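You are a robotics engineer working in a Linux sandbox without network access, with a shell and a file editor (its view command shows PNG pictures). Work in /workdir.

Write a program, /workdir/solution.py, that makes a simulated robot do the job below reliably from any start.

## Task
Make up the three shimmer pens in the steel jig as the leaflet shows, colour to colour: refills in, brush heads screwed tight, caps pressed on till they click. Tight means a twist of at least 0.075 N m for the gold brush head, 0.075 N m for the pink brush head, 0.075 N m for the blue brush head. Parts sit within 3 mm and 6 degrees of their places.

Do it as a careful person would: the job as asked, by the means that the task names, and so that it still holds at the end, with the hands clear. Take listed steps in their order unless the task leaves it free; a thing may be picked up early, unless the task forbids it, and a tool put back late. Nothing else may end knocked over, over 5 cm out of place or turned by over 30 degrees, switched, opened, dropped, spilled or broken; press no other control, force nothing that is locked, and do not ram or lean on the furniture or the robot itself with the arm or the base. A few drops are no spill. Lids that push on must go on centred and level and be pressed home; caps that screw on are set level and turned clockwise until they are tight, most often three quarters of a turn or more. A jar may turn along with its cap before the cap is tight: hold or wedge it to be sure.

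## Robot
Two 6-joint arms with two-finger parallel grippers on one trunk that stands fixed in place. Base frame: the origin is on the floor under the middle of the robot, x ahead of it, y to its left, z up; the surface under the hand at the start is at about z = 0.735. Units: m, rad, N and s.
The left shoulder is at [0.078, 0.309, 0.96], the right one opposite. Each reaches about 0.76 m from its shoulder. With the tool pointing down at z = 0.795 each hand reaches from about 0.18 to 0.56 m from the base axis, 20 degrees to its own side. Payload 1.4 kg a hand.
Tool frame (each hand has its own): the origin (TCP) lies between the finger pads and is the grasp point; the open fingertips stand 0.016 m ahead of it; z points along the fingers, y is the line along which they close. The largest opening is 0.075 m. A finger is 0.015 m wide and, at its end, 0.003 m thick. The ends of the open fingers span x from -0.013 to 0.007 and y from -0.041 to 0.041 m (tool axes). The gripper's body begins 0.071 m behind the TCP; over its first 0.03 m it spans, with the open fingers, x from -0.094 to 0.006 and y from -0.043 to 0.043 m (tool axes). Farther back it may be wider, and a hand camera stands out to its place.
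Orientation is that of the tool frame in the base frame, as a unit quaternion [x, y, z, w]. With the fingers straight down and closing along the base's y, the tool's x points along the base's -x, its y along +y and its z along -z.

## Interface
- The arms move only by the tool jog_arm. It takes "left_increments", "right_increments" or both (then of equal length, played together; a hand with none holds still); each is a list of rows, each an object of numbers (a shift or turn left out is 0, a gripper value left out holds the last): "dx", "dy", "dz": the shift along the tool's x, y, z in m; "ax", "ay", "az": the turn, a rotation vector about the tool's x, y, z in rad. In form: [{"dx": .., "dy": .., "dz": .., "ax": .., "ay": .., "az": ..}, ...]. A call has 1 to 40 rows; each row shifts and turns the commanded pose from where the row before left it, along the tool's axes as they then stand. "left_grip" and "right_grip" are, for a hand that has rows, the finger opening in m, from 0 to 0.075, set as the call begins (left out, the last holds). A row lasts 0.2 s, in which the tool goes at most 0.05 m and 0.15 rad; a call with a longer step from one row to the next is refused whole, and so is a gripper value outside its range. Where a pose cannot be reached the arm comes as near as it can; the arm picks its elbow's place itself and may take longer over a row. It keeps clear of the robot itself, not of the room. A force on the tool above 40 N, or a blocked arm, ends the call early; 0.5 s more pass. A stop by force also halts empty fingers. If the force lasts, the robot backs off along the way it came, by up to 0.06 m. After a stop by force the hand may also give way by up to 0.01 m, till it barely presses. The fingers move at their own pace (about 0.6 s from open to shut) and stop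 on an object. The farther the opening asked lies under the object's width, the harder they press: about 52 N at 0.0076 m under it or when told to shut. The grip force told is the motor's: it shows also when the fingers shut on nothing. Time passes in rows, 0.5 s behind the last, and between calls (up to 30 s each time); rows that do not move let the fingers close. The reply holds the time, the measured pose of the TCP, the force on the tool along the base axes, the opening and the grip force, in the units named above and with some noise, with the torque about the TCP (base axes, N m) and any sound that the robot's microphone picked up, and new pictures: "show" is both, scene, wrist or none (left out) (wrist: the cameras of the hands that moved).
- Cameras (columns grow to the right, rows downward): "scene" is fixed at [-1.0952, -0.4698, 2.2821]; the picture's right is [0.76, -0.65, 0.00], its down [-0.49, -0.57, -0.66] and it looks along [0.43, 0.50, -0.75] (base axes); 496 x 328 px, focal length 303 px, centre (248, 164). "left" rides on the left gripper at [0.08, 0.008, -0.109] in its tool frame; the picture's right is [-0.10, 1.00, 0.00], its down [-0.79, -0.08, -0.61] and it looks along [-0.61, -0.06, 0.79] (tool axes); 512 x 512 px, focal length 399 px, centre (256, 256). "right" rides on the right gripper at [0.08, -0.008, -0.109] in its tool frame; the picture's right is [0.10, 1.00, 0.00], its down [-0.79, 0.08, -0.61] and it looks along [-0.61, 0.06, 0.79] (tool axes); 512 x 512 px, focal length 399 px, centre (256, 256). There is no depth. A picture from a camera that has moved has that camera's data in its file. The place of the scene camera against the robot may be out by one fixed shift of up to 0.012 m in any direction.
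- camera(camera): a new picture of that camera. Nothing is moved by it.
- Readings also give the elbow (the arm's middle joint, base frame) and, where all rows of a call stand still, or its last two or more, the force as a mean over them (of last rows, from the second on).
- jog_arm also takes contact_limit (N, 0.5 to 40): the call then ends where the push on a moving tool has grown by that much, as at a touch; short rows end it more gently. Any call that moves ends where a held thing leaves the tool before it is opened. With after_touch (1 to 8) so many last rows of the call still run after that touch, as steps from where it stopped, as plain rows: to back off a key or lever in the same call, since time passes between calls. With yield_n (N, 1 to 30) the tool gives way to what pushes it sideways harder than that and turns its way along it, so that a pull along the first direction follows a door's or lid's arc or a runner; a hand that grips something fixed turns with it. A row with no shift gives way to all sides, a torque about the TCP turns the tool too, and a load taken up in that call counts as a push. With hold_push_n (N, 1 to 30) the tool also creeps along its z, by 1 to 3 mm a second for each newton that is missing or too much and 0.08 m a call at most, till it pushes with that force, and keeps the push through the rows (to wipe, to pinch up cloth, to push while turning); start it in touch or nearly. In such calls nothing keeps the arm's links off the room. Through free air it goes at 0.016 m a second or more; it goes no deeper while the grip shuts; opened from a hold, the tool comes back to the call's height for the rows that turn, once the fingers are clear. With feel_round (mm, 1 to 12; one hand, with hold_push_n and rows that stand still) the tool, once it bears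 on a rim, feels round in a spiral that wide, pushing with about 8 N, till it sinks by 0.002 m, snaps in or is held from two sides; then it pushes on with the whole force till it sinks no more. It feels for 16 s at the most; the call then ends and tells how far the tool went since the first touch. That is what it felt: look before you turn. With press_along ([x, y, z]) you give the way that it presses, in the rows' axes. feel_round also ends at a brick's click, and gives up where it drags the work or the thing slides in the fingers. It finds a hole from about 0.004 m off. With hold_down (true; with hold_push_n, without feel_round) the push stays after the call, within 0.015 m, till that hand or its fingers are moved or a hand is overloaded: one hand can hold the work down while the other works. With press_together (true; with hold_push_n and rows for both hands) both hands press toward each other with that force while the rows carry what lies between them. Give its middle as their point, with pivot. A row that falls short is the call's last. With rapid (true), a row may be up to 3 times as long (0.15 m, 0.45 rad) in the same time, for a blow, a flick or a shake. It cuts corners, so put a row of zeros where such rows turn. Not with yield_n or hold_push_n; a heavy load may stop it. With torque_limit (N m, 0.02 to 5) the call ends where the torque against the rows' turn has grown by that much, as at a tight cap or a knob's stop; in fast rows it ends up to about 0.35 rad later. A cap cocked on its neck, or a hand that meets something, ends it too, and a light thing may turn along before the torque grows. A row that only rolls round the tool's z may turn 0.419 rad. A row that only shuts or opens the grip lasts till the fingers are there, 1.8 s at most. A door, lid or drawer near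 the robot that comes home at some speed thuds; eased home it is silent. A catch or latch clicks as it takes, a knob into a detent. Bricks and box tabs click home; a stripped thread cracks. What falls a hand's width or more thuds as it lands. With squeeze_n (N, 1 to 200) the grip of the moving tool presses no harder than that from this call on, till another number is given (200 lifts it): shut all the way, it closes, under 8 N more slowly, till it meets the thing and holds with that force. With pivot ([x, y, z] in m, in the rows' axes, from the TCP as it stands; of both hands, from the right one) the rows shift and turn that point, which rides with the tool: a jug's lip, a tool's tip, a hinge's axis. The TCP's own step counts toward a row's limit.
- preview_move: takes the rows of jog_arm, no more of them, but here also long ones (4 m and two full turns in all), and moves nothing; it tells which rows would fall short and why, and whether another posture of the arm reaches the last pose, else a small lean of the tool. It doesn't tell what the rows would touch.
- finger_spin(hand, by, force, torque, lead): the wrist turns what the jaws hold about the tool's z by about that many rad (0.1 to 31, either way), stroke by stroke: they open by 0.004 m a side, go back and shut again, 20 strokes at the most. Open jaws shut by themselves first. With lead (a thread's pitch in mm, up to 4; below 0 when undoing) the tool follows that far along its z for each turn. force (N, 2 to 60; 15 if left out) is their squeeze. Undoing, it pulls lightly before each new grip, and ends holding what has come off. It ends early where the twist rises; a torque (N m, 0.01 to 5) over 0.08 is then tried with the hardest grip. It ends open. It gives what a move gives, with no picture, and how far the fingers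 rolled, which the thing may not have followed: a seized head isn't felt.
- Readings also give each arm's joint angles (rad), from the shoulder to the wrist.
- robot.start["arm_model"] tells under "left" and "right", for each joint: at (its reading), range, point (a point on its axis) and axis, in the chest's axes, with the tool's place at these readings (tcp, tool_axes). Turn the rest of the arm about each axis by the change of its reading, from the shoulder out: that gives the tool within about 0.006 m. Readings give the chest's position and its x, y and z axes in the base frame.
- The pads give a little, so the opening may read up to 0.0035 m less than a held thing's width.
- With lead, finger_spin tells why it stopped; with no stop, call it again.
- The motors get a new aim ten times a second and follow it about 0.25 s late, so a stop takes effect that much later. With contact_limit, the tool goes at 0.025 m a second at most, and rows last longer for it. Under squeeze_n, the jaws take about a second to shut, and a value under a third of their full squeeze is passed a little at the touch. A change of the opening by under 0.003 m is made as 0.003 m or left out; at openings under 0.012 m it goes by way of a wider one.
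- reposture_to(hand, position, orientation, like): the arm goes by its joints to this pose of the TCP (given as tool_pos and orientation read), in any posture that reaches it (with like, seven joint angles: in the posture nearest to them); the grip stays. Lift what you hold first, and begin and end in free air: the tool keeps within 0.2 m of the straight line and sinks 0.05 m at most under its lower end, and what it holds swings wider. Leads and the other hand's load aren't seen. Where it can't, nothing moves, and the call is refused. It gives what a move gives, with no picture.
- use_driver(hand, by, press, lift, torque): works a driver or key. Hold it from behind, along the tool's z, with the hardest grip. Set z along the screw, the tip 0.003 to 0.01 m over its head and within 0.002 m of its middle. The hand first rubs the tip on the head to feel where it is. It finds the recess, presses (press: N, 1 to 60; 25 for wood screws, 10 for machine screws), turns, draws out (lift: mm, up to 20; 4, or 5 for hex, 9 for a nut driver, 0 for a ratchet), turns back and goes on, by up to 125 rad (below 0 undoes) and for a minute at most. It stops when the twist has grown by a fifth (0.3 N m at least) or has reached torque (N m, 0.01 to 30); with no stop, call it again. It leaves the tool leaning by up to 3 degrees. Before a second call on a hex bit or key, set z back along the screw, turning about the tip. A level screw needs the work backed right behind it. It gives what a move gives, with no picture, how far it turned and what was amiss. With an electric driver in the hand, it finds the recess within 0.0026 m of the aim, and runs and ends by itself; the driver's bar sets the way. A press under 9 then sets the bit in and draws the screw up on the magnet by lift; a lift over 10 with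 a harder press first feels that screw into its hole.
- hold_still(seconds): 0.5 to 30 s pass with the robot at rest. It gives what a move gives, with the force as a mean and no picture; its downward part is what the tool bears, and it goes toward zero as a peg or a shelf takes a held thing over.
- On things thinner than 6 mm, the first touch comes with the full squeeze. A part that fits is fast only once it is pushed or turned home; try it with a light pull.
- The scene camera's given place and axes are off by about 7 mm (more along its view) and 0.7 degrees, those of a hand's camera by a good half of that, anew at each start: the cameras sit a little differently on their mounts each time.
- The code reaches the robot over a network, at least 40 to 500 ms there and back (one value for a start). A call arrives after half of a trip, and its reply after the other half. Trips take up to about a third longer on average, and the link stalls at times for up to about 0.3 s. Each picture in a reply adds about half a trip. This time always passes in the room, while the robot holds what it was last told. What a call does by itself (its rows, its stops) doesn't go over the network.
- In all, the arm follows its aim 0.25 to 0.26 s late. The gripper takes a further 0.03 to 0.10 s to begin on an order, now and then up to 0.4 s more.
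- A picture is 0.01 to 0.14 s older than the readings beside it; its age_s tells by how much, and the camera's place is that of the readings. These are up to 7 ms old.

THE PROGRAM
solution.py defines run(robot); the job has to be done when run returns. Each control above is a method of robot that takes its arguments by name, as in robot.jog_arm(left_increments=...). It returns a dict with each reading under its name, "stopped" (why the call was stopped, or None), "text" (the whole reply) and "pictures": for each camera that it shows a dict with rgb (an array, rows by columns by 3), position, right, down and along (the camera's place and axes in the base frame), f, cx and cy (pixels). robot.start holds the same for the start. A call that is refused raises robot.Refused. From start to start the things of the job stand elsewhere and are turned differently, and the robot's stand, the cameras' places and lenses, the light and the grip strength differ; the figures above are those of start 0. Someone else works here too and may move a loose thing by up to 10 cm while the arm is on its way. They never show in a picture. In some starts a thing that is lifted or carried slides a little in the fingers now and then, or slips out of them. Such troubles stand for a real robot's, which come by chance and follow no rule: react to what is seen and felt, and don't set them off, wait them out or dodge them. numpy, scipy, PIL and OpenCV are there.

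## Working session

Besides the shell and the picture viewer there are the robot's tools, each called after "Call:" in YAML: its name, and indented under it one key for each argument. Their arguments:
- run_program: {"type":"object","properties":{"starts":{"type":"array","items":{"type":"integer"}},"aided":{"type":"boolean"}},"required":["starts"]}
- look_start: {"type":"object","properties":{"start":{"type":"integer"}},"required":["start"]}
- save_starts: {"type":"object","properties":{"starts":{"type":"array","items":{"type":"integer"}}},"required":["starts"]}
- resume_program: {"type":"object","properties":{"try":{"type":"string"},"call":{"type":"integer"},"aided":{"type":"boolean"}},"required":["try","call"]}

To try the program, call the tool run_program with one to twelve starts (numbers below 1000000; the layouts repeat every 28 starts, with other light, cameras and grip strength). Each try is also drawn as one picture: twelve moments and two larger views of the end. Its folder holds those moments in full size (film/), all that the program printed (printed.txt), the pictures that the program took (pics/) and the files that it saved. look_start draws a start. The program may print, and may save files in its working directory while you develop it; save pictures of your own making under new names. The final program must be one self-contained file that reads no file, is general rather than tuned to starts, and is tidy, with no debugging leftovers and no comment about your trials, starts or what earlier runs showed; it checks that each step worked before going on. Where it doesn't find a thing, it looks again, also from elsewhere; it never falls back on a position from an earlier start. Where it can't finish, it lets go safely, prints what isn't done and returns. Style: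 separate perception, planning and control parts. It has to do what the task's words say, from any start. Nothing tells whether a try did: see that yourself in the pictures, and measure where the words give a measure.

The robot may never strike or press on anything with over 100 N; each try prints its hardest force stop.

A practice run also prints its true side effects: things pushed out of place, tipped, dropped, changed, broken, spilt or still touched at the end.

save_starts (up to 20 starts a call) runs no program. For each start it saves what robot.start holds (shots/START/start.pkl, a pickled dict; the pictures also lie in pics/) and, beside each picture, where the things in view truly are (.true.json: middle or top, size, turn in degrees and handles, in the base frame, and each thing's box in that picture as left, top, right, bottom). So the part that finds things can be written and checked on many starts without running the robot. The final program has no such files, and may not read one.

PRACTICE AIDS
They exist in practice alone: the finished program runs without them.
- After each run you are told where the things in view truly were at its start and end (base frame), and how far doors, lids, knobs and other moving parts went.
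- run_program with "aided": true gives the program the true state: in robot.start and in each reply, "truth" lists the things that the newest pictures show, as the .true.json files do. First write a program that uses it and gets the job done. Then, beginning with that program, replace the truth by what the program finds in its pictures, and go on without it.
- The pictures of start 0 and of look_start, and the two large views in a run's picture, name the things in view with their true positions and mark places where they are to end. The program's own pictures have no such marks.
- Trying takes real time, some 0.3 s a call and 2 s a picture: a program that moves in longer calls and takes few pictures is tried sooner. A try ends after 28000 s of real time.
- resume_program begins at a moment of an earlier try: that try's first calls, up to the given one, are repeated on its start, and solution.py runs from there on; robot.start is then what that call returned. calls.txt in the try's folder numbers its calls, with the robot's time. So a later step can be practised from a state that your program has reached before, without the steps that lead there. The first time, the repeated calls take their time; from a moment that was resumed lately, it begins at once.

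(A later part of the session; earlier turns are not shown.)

```bash
cd /workdir && sed -n 1,260p runs/030_start3/trace.txt | cut -c1-200
```

```text
   7   10 mount left 0.9945848375451264
  53   62 mount right 0.992467043314501
  69   78 jig [-0.02  0.   -0.  ] [-20.     0.17  -0.22]
  92  105 options gold [[(0.7, [455.0, 250.0]), (0.46, [505.0, -147.0]), (0.43, [492.0, -138.0])], [(0.69, [555.0, 195.0])]]
  92  105 options pink [[(0.82, [455.0, 195.0]), (0.44, [639.0, -119.0])], [(0.69, [556.0, 305.0])]]
  92  105 options blue [[(0.63, [455.0, 305.0])], [(0.41, [556.0, 250.0])]]
  92  105 options gold [[(0.77, [540.0, -289.0]), (0.54, [567.0, -281.0]), (0.5, [522.0, -153.0])], [(0.81, [502.0, -144.0]), (0.62, [548.0, -287.0]), (0.62, [511.0, -150.0]), (0.62, [559.0, -283.0])]
  92  105 options pink [[(0.87, [429.0, -95.0]), (0.68, [635.0, -123.0]), (0.61, [636.0, -102.0]), (0.53, [456.0, -88.0])], [(0.79, [640.0, -109.0]), (0.74, [639.0, -115.0]), (0.68, [437.0, -93.0]), (
  92  105 options blue [[(0.65, [355.0, -248.0]), (0.52, [650.0, -158.0]), (0.48, [623.0, -176.0]), (0.4, [466.0, -22.0])], [(0.74, [631.0, -171.0]), (0.52, [351.0, -244.0]), (0.51, [641.0, -164.0]), 
  92  105 CHECKPOINT survey wall 59 cpu 26
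  92  105 direct blue barrel left [455.1  305.11 783.61] [ 0. -0.  1.] cost 0.58 lean 25
  96  129  pre True support 0.81 presence 0.89 [ -0.12  -0.09   0.12  -3.54  -0.91 -30.01]
 101  135  settled [ 0.18  0.09  0.14 -4.96  2.11  1.06]
 102  137  width 0.0176
 112  156   sight pen ['0.91'] part 0.72 207 [ -0.28  -0.31   1.3   -7.07   0.73 -53.34]
 118  164   sight pen ['0.91'] part 0.70 199 [  0.44  -0.47  -0.11 -11.33  -4.03  44.23]
 118  164    gap [  0.07   0.78   0.     5.65   0.   -31.32] height 4.0
 121  166   sight pen ['0.90'] part 0.74 209 [ 0.01  0.01 -0.07 -0.53 -1.19 -3.5 ]
 121  166    gap [  0.02  -0.13   0.     2.65   0.   -10.02] height 3.7
 125  169   sight pen ['0.93'] part 0.69 161 [ -0.35   0.33  -0.65  13.51   8.67 -21.14]
 125  169    dipped [-0.13  0.02 -4.44]
 127  173   lowered, short by 2.9
 132  178  rest ['0.91'] 0.78 190 [ 0.51 -0.24  0.14] [-0. -0.  1.]
 132  178 CHECKPOINT rrel_blue wall 94 cpu 33
 132  178 direct pink barrel left [455.29 194.82 783.81] [-0.  0.  1.] cost 0.42 lean 20
 139  192  pre True support 0.82 presence 0.98 [ 0.22  0.11 -0.03  3.62  1.09 24.61]
 148  203  settled [ -0.23  -0.41  -0.27 -18.15   6.54   8.3 ]
 149  205  width 0.0176
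 159  221   sight pen ['0.96'] part 0.77 176 [-0.77  0.69  0.52 11.08  3.07  4.92]
 169  233   sight pen ['0.95'] part 0.78 173 [-0.   -0.08  0.04 -3.52 -0.75 19.14]
 169  233    gap [ 0.95  0.67  0.   -0.   -0.   -9.46] height 2.7
 172  234   sight pen ['0.95'] part 0.78 170 [-0.05  0.01 -0.03  0.    1.12  1.79]
 172  234    gap [ -0.71   0.43   0.    -0.     0.   -12.46] height 2.9
 175  236   sight pen ['0.93'] part 0.79 172 [ 0.18 -0.02 -0.12  0.72 -0.59 -5.33]
 175  236    gap [-0.42  0.11  0.   -0.    0.   -6.23] height 2.7
 181  241   sight pen ['0.97'] part 0.73 134 [-0.3  -0.02 -0.    0.47  3.04 -7.63]
 181  241    dipped [-0.34  0.22 -1.18]
 181  241    MISSED
 193  254   sight pen ['0.96'] part 0.79 174 [ 0.16 -0.05  0.14 -1.41 -2.85 -0.38]
 193  254    gap [-0.5   1.76  0.    0.    0.   -0.  ] height 3.6
 196  256   sight pen ['0.95'] part 0.78 172 [ 0.01  0.04 -0.06  1.6   0.39 -2.18]
 196  256    gap [ 0.89 -0.05  0.   -0.    0.    0.  ] height 3.3
 199  257   sight pen ['0.95'] part 0.77 170 [-0.02 -0.03  0.05 -0.96 -0.05  1.24]
 199  257    gap [ 0.42  0.11  0.   -0.    0.    0.  ] height 3.5
 205  263   sight pen ['0.95'] part 0.71 133 [-0.22 -0.07 -0.2  -3.6   4.02 20.5 ]
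 205  263    dipped [-0.78  0.01 -1.51]
 205  263    MISSED
 213  270   sight pen ['0.95'] part 0.83 183 [  0.22   0.04   0.23   3.17  -5.3  -20.48]
 213  270    gap [0.11 1.8  0.   0.   0.   1.27] height 2.7
 216  272   sight pen ['0.95'] part 0.80 175 [ 0.    0.04 -0.    1.59 -0.34  0.58]
 216  272    gap [ 0.39  0.52  0.   -0.    0.   11.36] height 2.1
 219  274   sight pen ['0.97'] part 0.77 171 [-0.02 -0.02 -0.02 -0.45  0.35 -0.85]
 219  274    gap [ 0.21  0.05  0.   -0.    0.   11.13] height 2.1
 225  279   sight pen ['0.95'] part 0.75 137 [-0.15 -0.04 -0.15 -0.81  3.81  3.22]
 225  279    dipped [ 0.04  0.09 -2.25]
 227  285   lowered, short by 2.9
 232  289  rest ['0.92'] 0.79 144 [ 0.42 -0.22  0.06] [0. 0. 1.]
 232  289 CHECKPOINT rrel_pink wall 169 cpu 45
 232  289 direct gold barrel left [454.99 249.89 782.46] [-0.01 -0.01  1.  ] cost 0.20 lean 10
 239  301  pre True support 0.75 presence 0.87 [ 1.93 -0.7  -0.03 -7.32  2.85 48.1 ]
 242  306  settled [-0.04  0.12 -1.18 -1.81 -4.27 -3.92]
 243  308  width 0.0176
 253  323   sight pen ['0.96'] part 0.55 123 [-1.41 -0.32  0.22 -4.32 -0.11 20.53]
 263  335   sight pen ['0.96'] part 0.58 125 [ 0.34 -0.04  0.27 -1.07 -8.86 -2.08]
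 263  335    gap [ 0.31  1.17  0.   -0.    0.    0.  ] height 3.1
 266  337   sight pen ['0.96'] part 0.55 118 [-0.28  0.01 -0.24  0.37  8.04  0.86]
 266  337    gap [ 0.1  -0.06  0.   -0.    0.    0.  ] height 2.9
 270  340   sight pen ['0.96'] part 0.59 103 [-0.06 -0.07  0.02 -2.33  0.36  6.27]
 270  340    dipped [-0.24  0.1  -3.05]
 272  345   lowered, short by 1.2
 277  349  rest ['0.97'] 0.73 118 [ 0.14  0.05 -0.06] [0. 0. 1.]
 277  349 CHECKPOINT rrel_gold wall 202 cpu 51
 277  349 direct blue refill left [555.6  249.54 782.87] [-0.01  0.01  1.  ] cost 0.53 lean 30
 284  362  pre True support 0.46 presence 0.76 [ 0.82  0.02 -0.    0.3   0.22  0.  ]
 288  368  settled [  0.18   0.36  -0.16 -19.11   0.73  -7.  ]
 289  370  width 0.0088
 299  386   sight pen ['0.73'] part 0.70 157 [-1.63  1.49  2.77 13.52 13.49  0.04]
 307  395   sight pen ['0.68'] part 0.77 171 [ 0.17 -0.04 -0.08 -1.62 -7.   -0.13]
 307  395    gap [-0.81  0.13  0.   -0.    0.    0.55] height 2.7
 310  397   sight pen ['0.69'] part 0.70 157 [-0.04  0.03  0.06  0.44  0.75  0.02]
 310  397    gap [-0.29  0.46  0.   -0.    0.    0.  ] height 2.7
 313  398   sight pen ['0.72'] part 0.71 158 [-0.06  0.07  0.11 -0.68 -1.77 -0.04]
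 313  398    gap [ 0.8  -0.82  0.   -0.63  0.    0.  ] height 2.5
 316  400   sight pen ['0.69'] part 0.73 161 [ 0.03 -0.01 -0.09  0.79  0.63  0.02]
 316  400    gap [ 0.36 -0.39  0.   -0.19  0.    0.  ] height 2.5
 319  402   sight pen ['0.71'] part 0.71 159 [-0.05  0.02  0.09  0.01  0.05  0.  ]
 319  402    gap [ 0.42 -0.46  0.   -0.15  0.    0.  ] height 2.7
 322  403   sight pen ['0.70'] part 0.72 160 [-0.   -0.02 -0.05  0.31  1.66  0.03]
 322  403    gap [ 0.13 -0.1   0.   -0.    0.    0.  ] height 2.8
 326  406   sight pen ['0.72'] part 0.73 136 [-0.02  0.07  0.    0.09 -1.66 -0.04]
 326  406    dipped [-0.51  0.43 -5.86]
 328  416   lowered, short by 8.1
 330  419   lowered, short by 5.6
 332  421   lowered, short by 5.8
 332  421 TROUBLE refill blue the blue refill will not go down
 345  444   sight pen ['0.71'] part 0.69 155 [ 0.16 -0.24 -0.19 -3.06 -1.31 -0.  ]
 352  451   sight pen ['0.74'] part 0.75 168 [ 0.07  0.   -0.09 -1.33 -3.53 -0.05]
 352  451    gap [-0.32  0.85  0.   -0.    0.    1.52] height 2.8
 355  453   sight pen ['0.73'] part 0.78 175 [ 0.2  -0.16 -0.31 -3.24 -3.61 -0.1 ]
 355  453    gap [ 0.52 -0.32  0.   -0.    0.    4.68] height 2.0
 358  455   sight pen ['0.72'] part 0.76 171 [-0.06  0.02  0.02  2.    3.09  0.07]
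 358  455    gap [-0.97  0.84  0.   -0.    0.66  4.54] height 1.8
 361  456   sight pen ['0.73'] part 0.75 167 [-0.27  0.24  0.41  2.89  3.84  0.09]
 361  456    gap [ 0.85 -0.79  0.   -0.92  0.    5.56] height 1.6
 364  458   sight pen ['0.75'] part 0.74 152 [ 0.2  -0.15  0.   -2.5  -3.61 -0.08]
 364  458    gap [-0.63  0.4   0.   -0.    0.02  5.16] height 1.5
 367  460   sight pen ['0.74'] part 0.74 164 [-0.27  0.16 -0.04  3.3   5.54  0.13]
 367  460    gap [ 1.57 -1.29  0.66 -2.38  0.    5.09] height 0.8
 370  461   sight pen ['0.75'] part 0.78 160 [ 0.23 -0.06 -1.39 -1.82 -4.41 -0.09]
 370  461    gap [ 0.05 -0.21  1.6  -0.    0.    5.01] height -0.1
 373  463   sight pen ['0.72'] part 0.74 166 [ 0.4  -0.3   0.7  -4.88 -7.48 -0.17]
 373  463    gap [-0.41  0.17  0.   -0.    5.88  4.37] height 3.1
 378  467   sight pen ['0.77'] part 0.74 143 [-0.38  0.32 -2.51  5.24  7.86  0.19]
 378  467    dipped [-0.1   0.04 -6.06]
 380  476   lowered, short by 9.1
 382  480   lowered, short by 5.3
 384  482   lowered, short by 1.3
 389  486  rest ['0.73'] 0.57 25 [-0.22  0.05 -0.78] [-0.01  0.01  1.  ]
 389  486 CHECKPOINT fill_blue wall 298 cpu 66
 389  486 direct pink refill left [555.52 304.85 782.93] [0. 0. 1.] cost 0.46 lean 25
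 396  499  pre True support 0.71 presence 0.84 [ 0.39  0.43  0.09  1.15  0.3  -0.  ]
 400  505  settled [ 0.51  0.24  0.95  8.06 -4.87 -7.93]
 401  507  width 0.0088
 411  523   sight pen ['0.69'] part 0.89 185 [ 0.25  0.36  3.71  6.79 -2.71 -0.11]
 418  530   sight pen ['0.70'] part 0.83 175 [  0.56  -0.38  -0.47  -7.41 -11.5   -0.14]
 418  530    gap [ 0.02  1.27  0.   -0.    0.    0.16] height 2.0
 421  532   sight pen ['0.68'] part 0.85 179 [ 0.14 -0.06 -0.22 -1.13 -2.99 -0.04]
 421  532    gap [ 0.38 -0.44  0.08 -0.    0.49  9.17] height 1.4
 424  534   sight pen ['0.70'] part 0.86 181 [-0.08 -0.02  0.17 -1.06 -0.33 -0.03]
 424  534    gap [-1.09  0.75  0.   -0.    3.78  6.81] height 1.9
 427  536   sight pen ['0.72'] part 0.85 177 [ 0.08 -0.03 -0.08  0.67  1.47  0.02]
 427  536    gap [-0.63 -0.15  0.03 -0.    1.73 11.65] height 1.5
 430  537   sight pen ['0.72'] part 0.84 177 [-0.01 -0.03 -0.21 -1.89 -1.28 -0.04]
 430  537    gap [-0.01 -0.19  0.97 -0.    0.98 12.44] height 0.5
 434  540   sight pen ['0.71'] part 0.87 158 [-1.24  0.45  0.26  7.65 20.55  0.27]
 434  540    dipped [-0.87  0.33 -4.24]
 436  550   lowered, short by 8.1
 438  553   lowered, short by 6.4
 440  555   lowered, short by 4.6
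 445  560  rest ['0.67'] 0.66 29 [-0.32  0.26 -0.93] [-0.01 -0.    1.  ]
 445  560 CHECKPOINT fill_pink wall 345 cpu 74
 445  560 direct gold refill left [555.32 194.66 783.05] [-0.  0.  1.] cost 0.37 lean 20
 452  572  pre True support 0.73 presence 0.86 [-0.    0.09 -0.    1.58 -0.28  0.  ]
 456  577  settled [ 0.05 -0.44 -0.24 10.54 -1.72 -4.42]
 457  580  width 0.0088
 467  594   sight pen ['0.46'] part 0.60 124 [-0.36 -0.16  2.03 -5.61  1.1  -0.07]
 477  605   sight pen ['0.48'] part 0.58 125 [-0.18 -0.09 -0.28 -3.33  3.49 -0.02]
 477  605    gap [ 0.9   0.91  0.    0.   -0.    0.  ] height 2.0
 480  607   sight pen ['0.50'] part 0.62 125 [ 0.04  0.15  0.33  2.98 -1.69  0.01]
 480  607    gap [ 0.24 -0.22  0.    0.   -0.    0.  ] height 2.3
 484  610   sight pen ['0.53'] part 0.67 116 [-0.04  0.19 -0.47  3.6   0.27 -0.05]
 484  610    dipped [ 0.11  0.25 -5.32]
 486  619   lowered, short by 8.9
 488  622   lowered, short by 7.6
 490  624   lowered, short by 2.7
 495  629  rest ['0.52'] 0.71 32 [-0.89  0.17  0.03] [ 0.02 -0.    1.  ]
 495  629 CHECKPOINT fill_gold wall 388 cpu 81
 506  643 options gold [[(0.73, [539.0, -286.0]), (0.51, [566.0, -279.0]), (0.43, [568.0, -272.0])], [(0.61, [558.0, -280.0]), (0.58, [547.0, -284.0])]]
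 506  643 relay gold brush head right [ 539.09 -286.37  751.58] [-0.95 -0.31  0.02] cost 0.03 open 0.040 [ 410.75 -213.25  752.5 ]
 510  651  pre True support 0.76 presence 0.84 [ 0.01  0.24  0.01  0.04 -0.09  6.58]
 514  657  settled [ -0.01  -0.59   0.91 -27.69  -6.71   6.29]
 515  659  width 0.0205
 537  692 options gold [[(0.79, [411.0, -214.0]), (0.5, [415.0, -239.0])], [(0.61, [412.0, -221.0]), (0.52, [413.0, -232.0])]]
 537  692 direct gold brush head right [ 411.4  -213.57  751.55] [-0.05  1.   -0.01] cost 0.69 lean 63
 541  700  pre True support 0.81 presence 0.84 [ 0.38  0.09 -0.01 -0.23  0.01 11.04]
 544  705  settled [ 0.15  0.03 -0.06 -0.19 -6.38  1.5 ]
 545  708  width 0.0205
 555  725   sight pen ['0.50'] part 0.50 102 [  0.72  -0.02   0.29 -39.35  34.1   -0.33]
 569  742   sight pen ['0.65', ('0.48', array([-0.67, -0.58, -0.83]))] part 0.44 88 [ -0.49  -0.67  -0.23 -11.09   1.36  -0.13]
 569  742    gap [ 1.51 -4.25 -5.07  0.    0.   -0.  ] height 9.1
 579  753   sight pen ['0.65', ('0.53', array([-0.41, -0.09, -0.2 ]))] part 0.50 99 [-0.18  0.29 -0.29  8.5  -0.55 -0.05]
 579  753    gap [ 1.09 -1.75  0.   -0.   -0.    0.  ] height 3.3
 582  755   sight pen ['0.64', ('0.55', array([-0.77, -0.63, -0.29]))] part 0.52 102 [ 0.3  -0.15  0.19 -3.48  2.75  0.03]
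 582  755    gap [ 0.4   0.09  0.   -0.   -0.    0.  ] height 3.6
 586  758   sight pen ['0.60'] part 0.54 102 [ 0.26  0.44  0.08  6.65 -2.57 -0.1 ]
 586  758    dipped [-1.21 -1.19 -5.19]
 593  764   sight pen ['0.65'] part 0.48 96 [  0.16  -0.52   0.1  -18.78  -3.11  -0.03]
 593  764    gap [-0.24  0.47 -0.27  1.99  0.   -0.  ] height 4.3
 596  766   sight pen ['0.66'] part 0.49 93 [-0.01  0.51 -0.   14.98  2.92 -0.01]
 596  766    gap [ 0.25 -0.81 -0.23 -0.   -0.   -0.  ] height 4.2
 599  768   sight pen ['0.65'] part 0.50 95 [-0.17 -0.14 -0.08 -1.28  0.86 -0.01]
 599  768    gap [-0.57  0.45 -0.24  0.    0.   -0.  ] height 4.2
 602  769   sight pen ['0.66'] part 0.50 95 [ 0.13  0.13  0.04  2.66 -1.05  0.01]
 602  769    gap [-0.03 -0.27 -0.22  0.    0.   -0.  ] height 4.2
 608  774   sight pen ['0.80', ('0.60', array([-0.08, -0.82, -0.95]))] part 0.49 90 [  0.09  -0.94  -0.44 -10.72   0.39  -0.01]
 608  774    dipped [ 0.02  0.28 -1.06]
 608  774    MISSED
 620  787   sight pen ['0.80', ('0.58', array([ 0.43, -1.12, -0.04]))] part 0.50 94 [ 0.42  0.01  0.44 15.    0.78 -0.01]
 620  787    gap [-0.92 -0.55  0.   -0.   -0.    0.  ] height 2.8
 623  788   sight pen ['0.83', ('0.59', array([-0.62, -0.28,  0.28]))] part 0.52 100 [ -1.14   0.47   0.05 -11.31   0.01   0.05]
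 623  788    gap [-0.83 -0.15  0.   -0.   -0.    0.  ] height 2.5
 626  790   sight pen ['0.64'] part 0.51 96 [ 0.63  0.42  0.01  5.6  -0.65 -0.04]
 626  790    gap [-0.13 -1.01  0.   -0.   -0.    0.  ] height 2.7
 629  792   sight pen ['0.85', ('0.59', array([ 1.16, -1.33,  0.07]))] part 0.51 96 [ 0.93 -1.29 -0.04  5.18  1.13 -0.  ]
 629  792    gap [-0.63 -0.95  0.   -0.   -0.    0.  ] height 2.6
 632  793   sight pen ['0.86', ('0.59', array([ 0.29, -0.41,  0.04]))] part 0.48 97 [ -0.56   0.01  -0.27 -29.78  -7.98  -0.  ]
 632  793    gap [-1.11  0.26  0.    5.33  0.    0.  ] height 2.3
 635  795   sight pen ['0.64'] part 0.48 96 [ 0.15  1.06  0.57  5.63  5.09 -0.1 ]
 635  795    gap [ 0.12  0.02  0.    0.   -0.    0.  ] height 2.1
 641  800   sight pen ['0.79', ('0.59', array([ 1.14,  0.36, -0.53]))] part 0.48 91 [-0.11  0.07 -0.83 20.52 -2.02 -0.1 ]
 641  800    dipped [-0.14  1.05 -1.4 ]
 641  800    MISSED
 653  811   sight pen ['0.63'] part 0.53 100 [-0.46  0.17  0.57  1.31  2.32  0.01]
 653  811    gap [-0.36  1.02 -0.32 -0.   -0.    0.  ] height 4.3
 656  813   sight pen ['0.66'] part 0.51 97 [-0.01 -0.07 -0.05 -1.31  0.91  0.02]
 656  813    gap [ 0.35  0.11 -0.24 -0.   -0.   -0.  ] height 4.2
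 660  816   sight pen ['0.62'] part 0.50 92 [-0.06  0.25 -0.06  6.6   2.54 -0.1 ]
 660  816    dipped [-0.47 -0.41 -2.7 ]
 662  819   lowered, short by 5.2
 664  822   lowered, short by 4.8
 669  826  rest ['0.79', ('0.67', array([-0.34, -0.15, -1.02]))] 0.12 28 [ 1.47 -0.69 -0.49] [0.01 0.01 1.  ]
 669  826 TROUBLE brush head gold the gold brush head does not sit in its place
 680  844  rest ['0.93'] 0.26 61 [ 1.16 -1.14 -1.7 ] [-0.02  0.01  1.  ]
 688  854 options gold [[], []]
 696  866 options gold [[(0.4, [465.0, 81.0])], []]
 704  877 options gold [[], [(0.41, [472.0, 92.0])]]
 704  877 TROUBLE brush head gold the gold brush head is not where it seemed to be
 712  888  rest ['0.91'] 0.24 55 [ 1.07 -1.14 -1.8 ] [-0.01 -0.    1.  ]
 720  898 options gold [[], []]
 728  909 options gold [[(0.47, [465.0, 82.0])], []]
 736  920 options gold [[(0.42, [466.0, 81.0])], [(0.41, [472.0, 92.0])]]
 736  920 TROUBLE brush head gold no hand can take the gold brush head where it is
 744  937 options gold [[(0.53, [467.0, 81.0])], []]
 744  937 TROUBLE brush head gold no hand can take the gold brush head where it is
 752  955 options gold [[(0.42, [466.0, 81.0])], []]
 752  955 TROUBLE brush head gold no hand can take the gold brush head where it is
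 752  955 CHECKPOINT head_gold wall 582 cpu 129
 763  977 options pink [[(0.8, [429.0, -93.0]), (0.48, [457.0, -90.0])], [(0.62, [437.0, -92.0]), (0.61, [449.0, -89.0])]]
 763  977 direct pink brush head left [429.09 -92.71 751.78] [-0.98 -0.2   0.01] cost 1.42 lean 57
 770  991  pre True support 0.83 presence 0.98 [ 0.22  0.1   0.   -0.02  0.05  3.12]
 779 1002  settled [  0.57   0.59  -1.17 -13.63  16.19  10.22]
 780 1005  width 0.0205
 790 1024   sight pen ['0.57'] part 0.56 117 [ 1.41 -0.67 -2.26 18.53 46.62  0.62]
 797 1032   sight pen ['0.65'] part 0.58 121 [0.09 0.01 0.1  4.2  3.79 0.02]
 797 1032    gap [ 0.34  0.46  0.   -0.   -0.    0.  ] height 2.5
 801 1035   sight pen ['0.77'] part 0.62 130 [ 0.43 -0.3  -0.07 -3.35 -2.81  0.01]
 801 1035    dipped [-1.28  0.19 -5.67]
 806 1039   sight pen ['0.79'] part 0.61 128 [-0.67  0.4   0.01  3.53  4.79  0.05]
 806 1039    gap [ 0.28  0.13  0.   -0.   -0.    0.  ] height 4.0
 810 1042   sight pen ['0.93'] part 0.69 144 [  0.99  -0.58  -0.57 -10.64 -17.86  -0.18]
 810 1042    dipped [ 0.33 -0.1  -4.28]
 812 1045   lowered, short by -0.1
 817 1049  rest ['0.95'] 0.66 172 [ 0.34 -0.18  0.06] [-0. -0.  1.]
 817 1049  work left lean 22 sweep 120
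 824 1065  on pen True ['0.95'] 0.61 height 80.5
 842 1108   stroke idle 0.08 twist 0.02 turned 120
 855 1137   stroke idle 0.08 twist 0.01 turned 240
 870 1167   stroke idle 0.08 twist 0.05 turned 360
 880 1192   stroke idle 0.08 twist 0.02 turned 480
 889 1217   stroke idle 0.08 twist 0.03 turned 600
 899 1242   stroke idle 0.08 twist 0.03 turned 720
 910 1268   stroke idle 0.08 twist 0.17 turned 840
 925 1298   stroke idle 0.08 twist 0.20 turned 960
 928 1301  on pen True ['0.43'] 0.44 height 76.6
 928 1301 CHECKPOINT head_pink wall 764 cpu 143
 939 1316 options blue [[(0.72, [357.0, -249.0]), (0.4, [339.0, -242.0])], [(0.48, [351.0, -243.0]), (0.42, [344.0, -242.0])]]
 939 1316 direct blue brush head right [ 356.52 -249.17  745.29] [ 0.86 -0.51 -0.01] cost 0.58 lean 63
 943 1322  pre True support 0.69 presence 0.94 [-0.37  0.29 -0.01  0.03  0.06 -9.75]
 947 1328  settled [ 0.56 -0.37 -0.09  5.15 -6.93  6.16]
 948 1331  width 0.0205
```

```bash
cd /workdir && ls runs/030_start3 | tr '\n' ' ' | cut -c1-3000; cat dev/mont.py; cat dev/du.py
```

```text
calls.txt film film.png pics printed.txt snap0096_001.jpg snap0112_002.jpg snap0112_003.jpg snap0132_004.jpg snap0132_005.jpg snap0139_006.jpg snap0159_007.jpg snap0159_008.jpg snap0232_009.jpg snap0232_010.jpg snap0239_011.jpg snap0253_012.jpg snap0253_013.jpg snap0277_014.jpg snap0277_015.jpg snap0284_016.jpg snap0299_017.jpg snap0299_018.jpg snap0345_019.jpg snap0345_020.jpg snap0389_021.jpg snap0389_022.jpg snap0396_023.jpg snap0411_024.jpg snap0411_025.jpg snap0445_026.jpg snap0445_027.jpg snap0452_028.jpg snap0467_029.jpg snap0467_030.jpg snap0495_031.jpg snap0495_032.jpg snap0506_033.jpg snap0506_034.jpg snap0510_035.jpg snap0537_036.jpg snap0537_037.jpg snap0541_038.jpg snap0555_039.jpg snap0555_040.jpg snap0669_041.jpg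 snap0669_042.jpg snap0680_043.jpg snap0680_044.jpg snap0688_045.jpg snap0688_046.jpg snap0696_047.jpg snap0696_048.jpg snap0704_049.jpg snap0704_050.jpg snap0712_051.jpg snap0712_052.jpg snap0720_053.jpg snap0720_054.jpg snap0728_055.jpg snap0728_056.jpg snap0736_057.jpg snap0736_058.jpg snap0744_059.jpg snap0744_060.jpg snap0752_061.jpg snap0752_062.jpg snap0763_063.jpg snap0763_064.jpg snap0770_065.jpg snap0790_066.jpg snap0790_067.jpg snap0817_068.jpg snap0817_069.jpg snap0824_070.jpg snap0928_071.jpg snap0939_072.jpg snap0939_073.jpg snap0943_074.jpg snap0958_075.jpg snap0958_076.jpg snap0993_077.jpg snap0993_078.jpg snap1023_079.jpg snap1023_080.jpg snap1027_081.jpg snap1149_082.jpg snap1162_083.jpg snap1162_084.jpg snap1170_085.jpg snap1170_086.jpg snap1178_087.jpg snap1178_088.jpg snap1186_089.jpg snap1186_090.jpg snap1197_091.jpg snap1197_092.jpg snap1201_093.jpg snap1231_094.jpg snap1231_095.jpg snap1235_096.jpg snap1249_097.jpg snap1249_098.jpg snap1277_099.jpg snap1277_100.jpg snap1284_101.jpg snap1298_102.jpg snap1309_103.jpg snap1309_104.jpg snap1313_105.jpg snap1341_106.jpg snap1341_107.jpg snap1345_108.jpg snap1361_109.jpg snap1361_110.jpg snap1393_111.jpg snap1393_112.jpg snap1400_113.jpg snap1414_114.jpg solution.py state_cap_blue.pkl state_cap_pink.pkl state_fill_blue.pkl state_fill_gold.pkl state_fill_pink.pkl state_head_blue.pkl state_head_gold.pkl state_head_pink.pkl state_rrel_blue.pkl state_rrel_gold.pkl state_rrel_pink.pkl state_survey.pkl trace.txt 
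import sys,cv2,numpy as np
def mont(files,out,cols=3,scale=1.0):
    ims=[cv2.imread(f) if isinstance(f,str) else f for f in files]
    ims=[cv2.resize(i,None,fx=scale,fy=scale,interpolation=cv2.INTER_CUBIC if scale>1 else cv2.INTER_AREA) for i in ims]
    h=max(i.shape[0] for i in ims); w=max(i.shape[1] for i in ims)
    rows=(len(ims)+cols-1)//cols
    M=np.zeros((rows*h,cols*w,3),np.uint8)
    for k,i in enumerate(ims):
        if isinstance(files[k],str): cv2.putText(i,files[k].split('/')[-1],(4,14),0,0.45,(0,0,255),1)
        M[k//cols*h:k//cols*h+i.shape[0],k%cols*w:k%cols*w+i.shape[1]]=i
    cv2.imwrite(out,M)
if __name__=='__main__':
    mont(sys.argv[4:],sys.argv[1],int(sys.argv[2]),float(sys.argv[3]))
from lib import *
import json,glob,pickle,sys
np.set_printoptions(precision=2,suppress=True,linewidth=170)
def loadpic(f):
    j=json.load(open(f.replace('.png','.json'))); p=dict(j); p['rgb']=cv2.imread(f)[...,::-1].copy(); return p
STARTS=(1,3,6,10,13,16,19,22,25,27)
def survey(s):
    d=pickle.load(open(f'/workdir/runs/019_start{s}/log.pkl','rb')); out={'left':[],'right':[]}
    for side in out:
        V=[v for v in d['views'] if 'rgb' in v and v['side']==side]
        col=np.median([v['colour'] for v in V if v['on_grid']],axis=0)
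        for v in V:
            w=View(dict(rgb=v['rgb'],f=v['f'],cx=v['c'][0],cy=v['c'][1]),v['camera'].copy()); w.on_grid=v['on_grid']
            w.rgb*=MAT_RGB/col; w.hands=hand_solids(v['tool'],v['opening']); out[side].append(w)
    return out,d['truth']
def to_true(views,shift):
    for v in views:
        v.camera=shifted(v.camera,shift); v.hands=[(p,shifted(w,shift)) for p,w in v.hands]
def draw(view,solids=(),pts=None,col=(255,255,255),im=None,scale=1):
    if im is None: im=cv2.resize(np.clip(view.rgb[...,::-1],0,255).astype('u1'),None,fx=scale,fy=scale,interpolation=cv2.INTER_CUBIC)
    for p,w in solids:
        P=apply(w,p.points)
        if ((P-view.eye)@view.camera[:3,2]).min()>0.01: cv2.polylines(im,[cv2.convexHull(((view.project(P)*scale-0.5)*8).astype('i4'))],True,col,1,cv2.LINE_AA,3)
    if pts is not None:
        for u in view.project(pts)*scale: cv2.circle(im,(int(u[0]),int(u[1])),1,col,-1)
    return im
NAMES={'barrel':'pen barrel','refill':'shimmer refill','brush head':'brush head','cap':'pen cap'}
def true_survey(s):
    V,tr=survey(s); off=pickle.load(open('/workdir/dev/off.pkl','rb'))
    for side in V: to_true(V[side],-off[s,side])
    return V,tr
def true_part(tr,kind,colour,flip=1):
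    t=tr[f'{colour} {NAMES[kind.name]}']; tilt=t['tilt']*DEG
    axis=Z*np.cos(tilt)+flip*heading((t['yaw']-90)*DEG)*np.sin(tilt)
    return Part(kind,colour,axis_pose(np.array(t['centre'])-axis*kind.length/2,axis))
def load_state(path):
    import lib,types
    m=types.ModuleType('<run_path>'); m.__dict__.update(lib.__dict__); sys.modules['<run_path>']=m
    K={k.name:k for k in (BARREL,REFILL,HEAD,CAP)}
    class U(pickle.Unpickler):
        def persistent_load(s,p): return K[p[1]] if p[0]=='kind' else None
    return U(open(path,'rb')).load()[0]
```

```bash
cd /workdir && R=runs/030_start3; python3 dev/mont.py /tmp/m.png 4 1 $R/snap0555_039.jpg $R/snap0555_040.jpg $R/snap0669_041.jpg $R/snap0669_042.jpg $R/snap0680_043.jpg $R/snap0680_044.jpg $R/snap0993_077.jpg $R/snap0993_078.jpg $R/snap0817_068.jpg $R/snap0817_069.jpg $R/snap0790_066.jpg $R/snap0790_067.jpg
```

```text
(no output)
```

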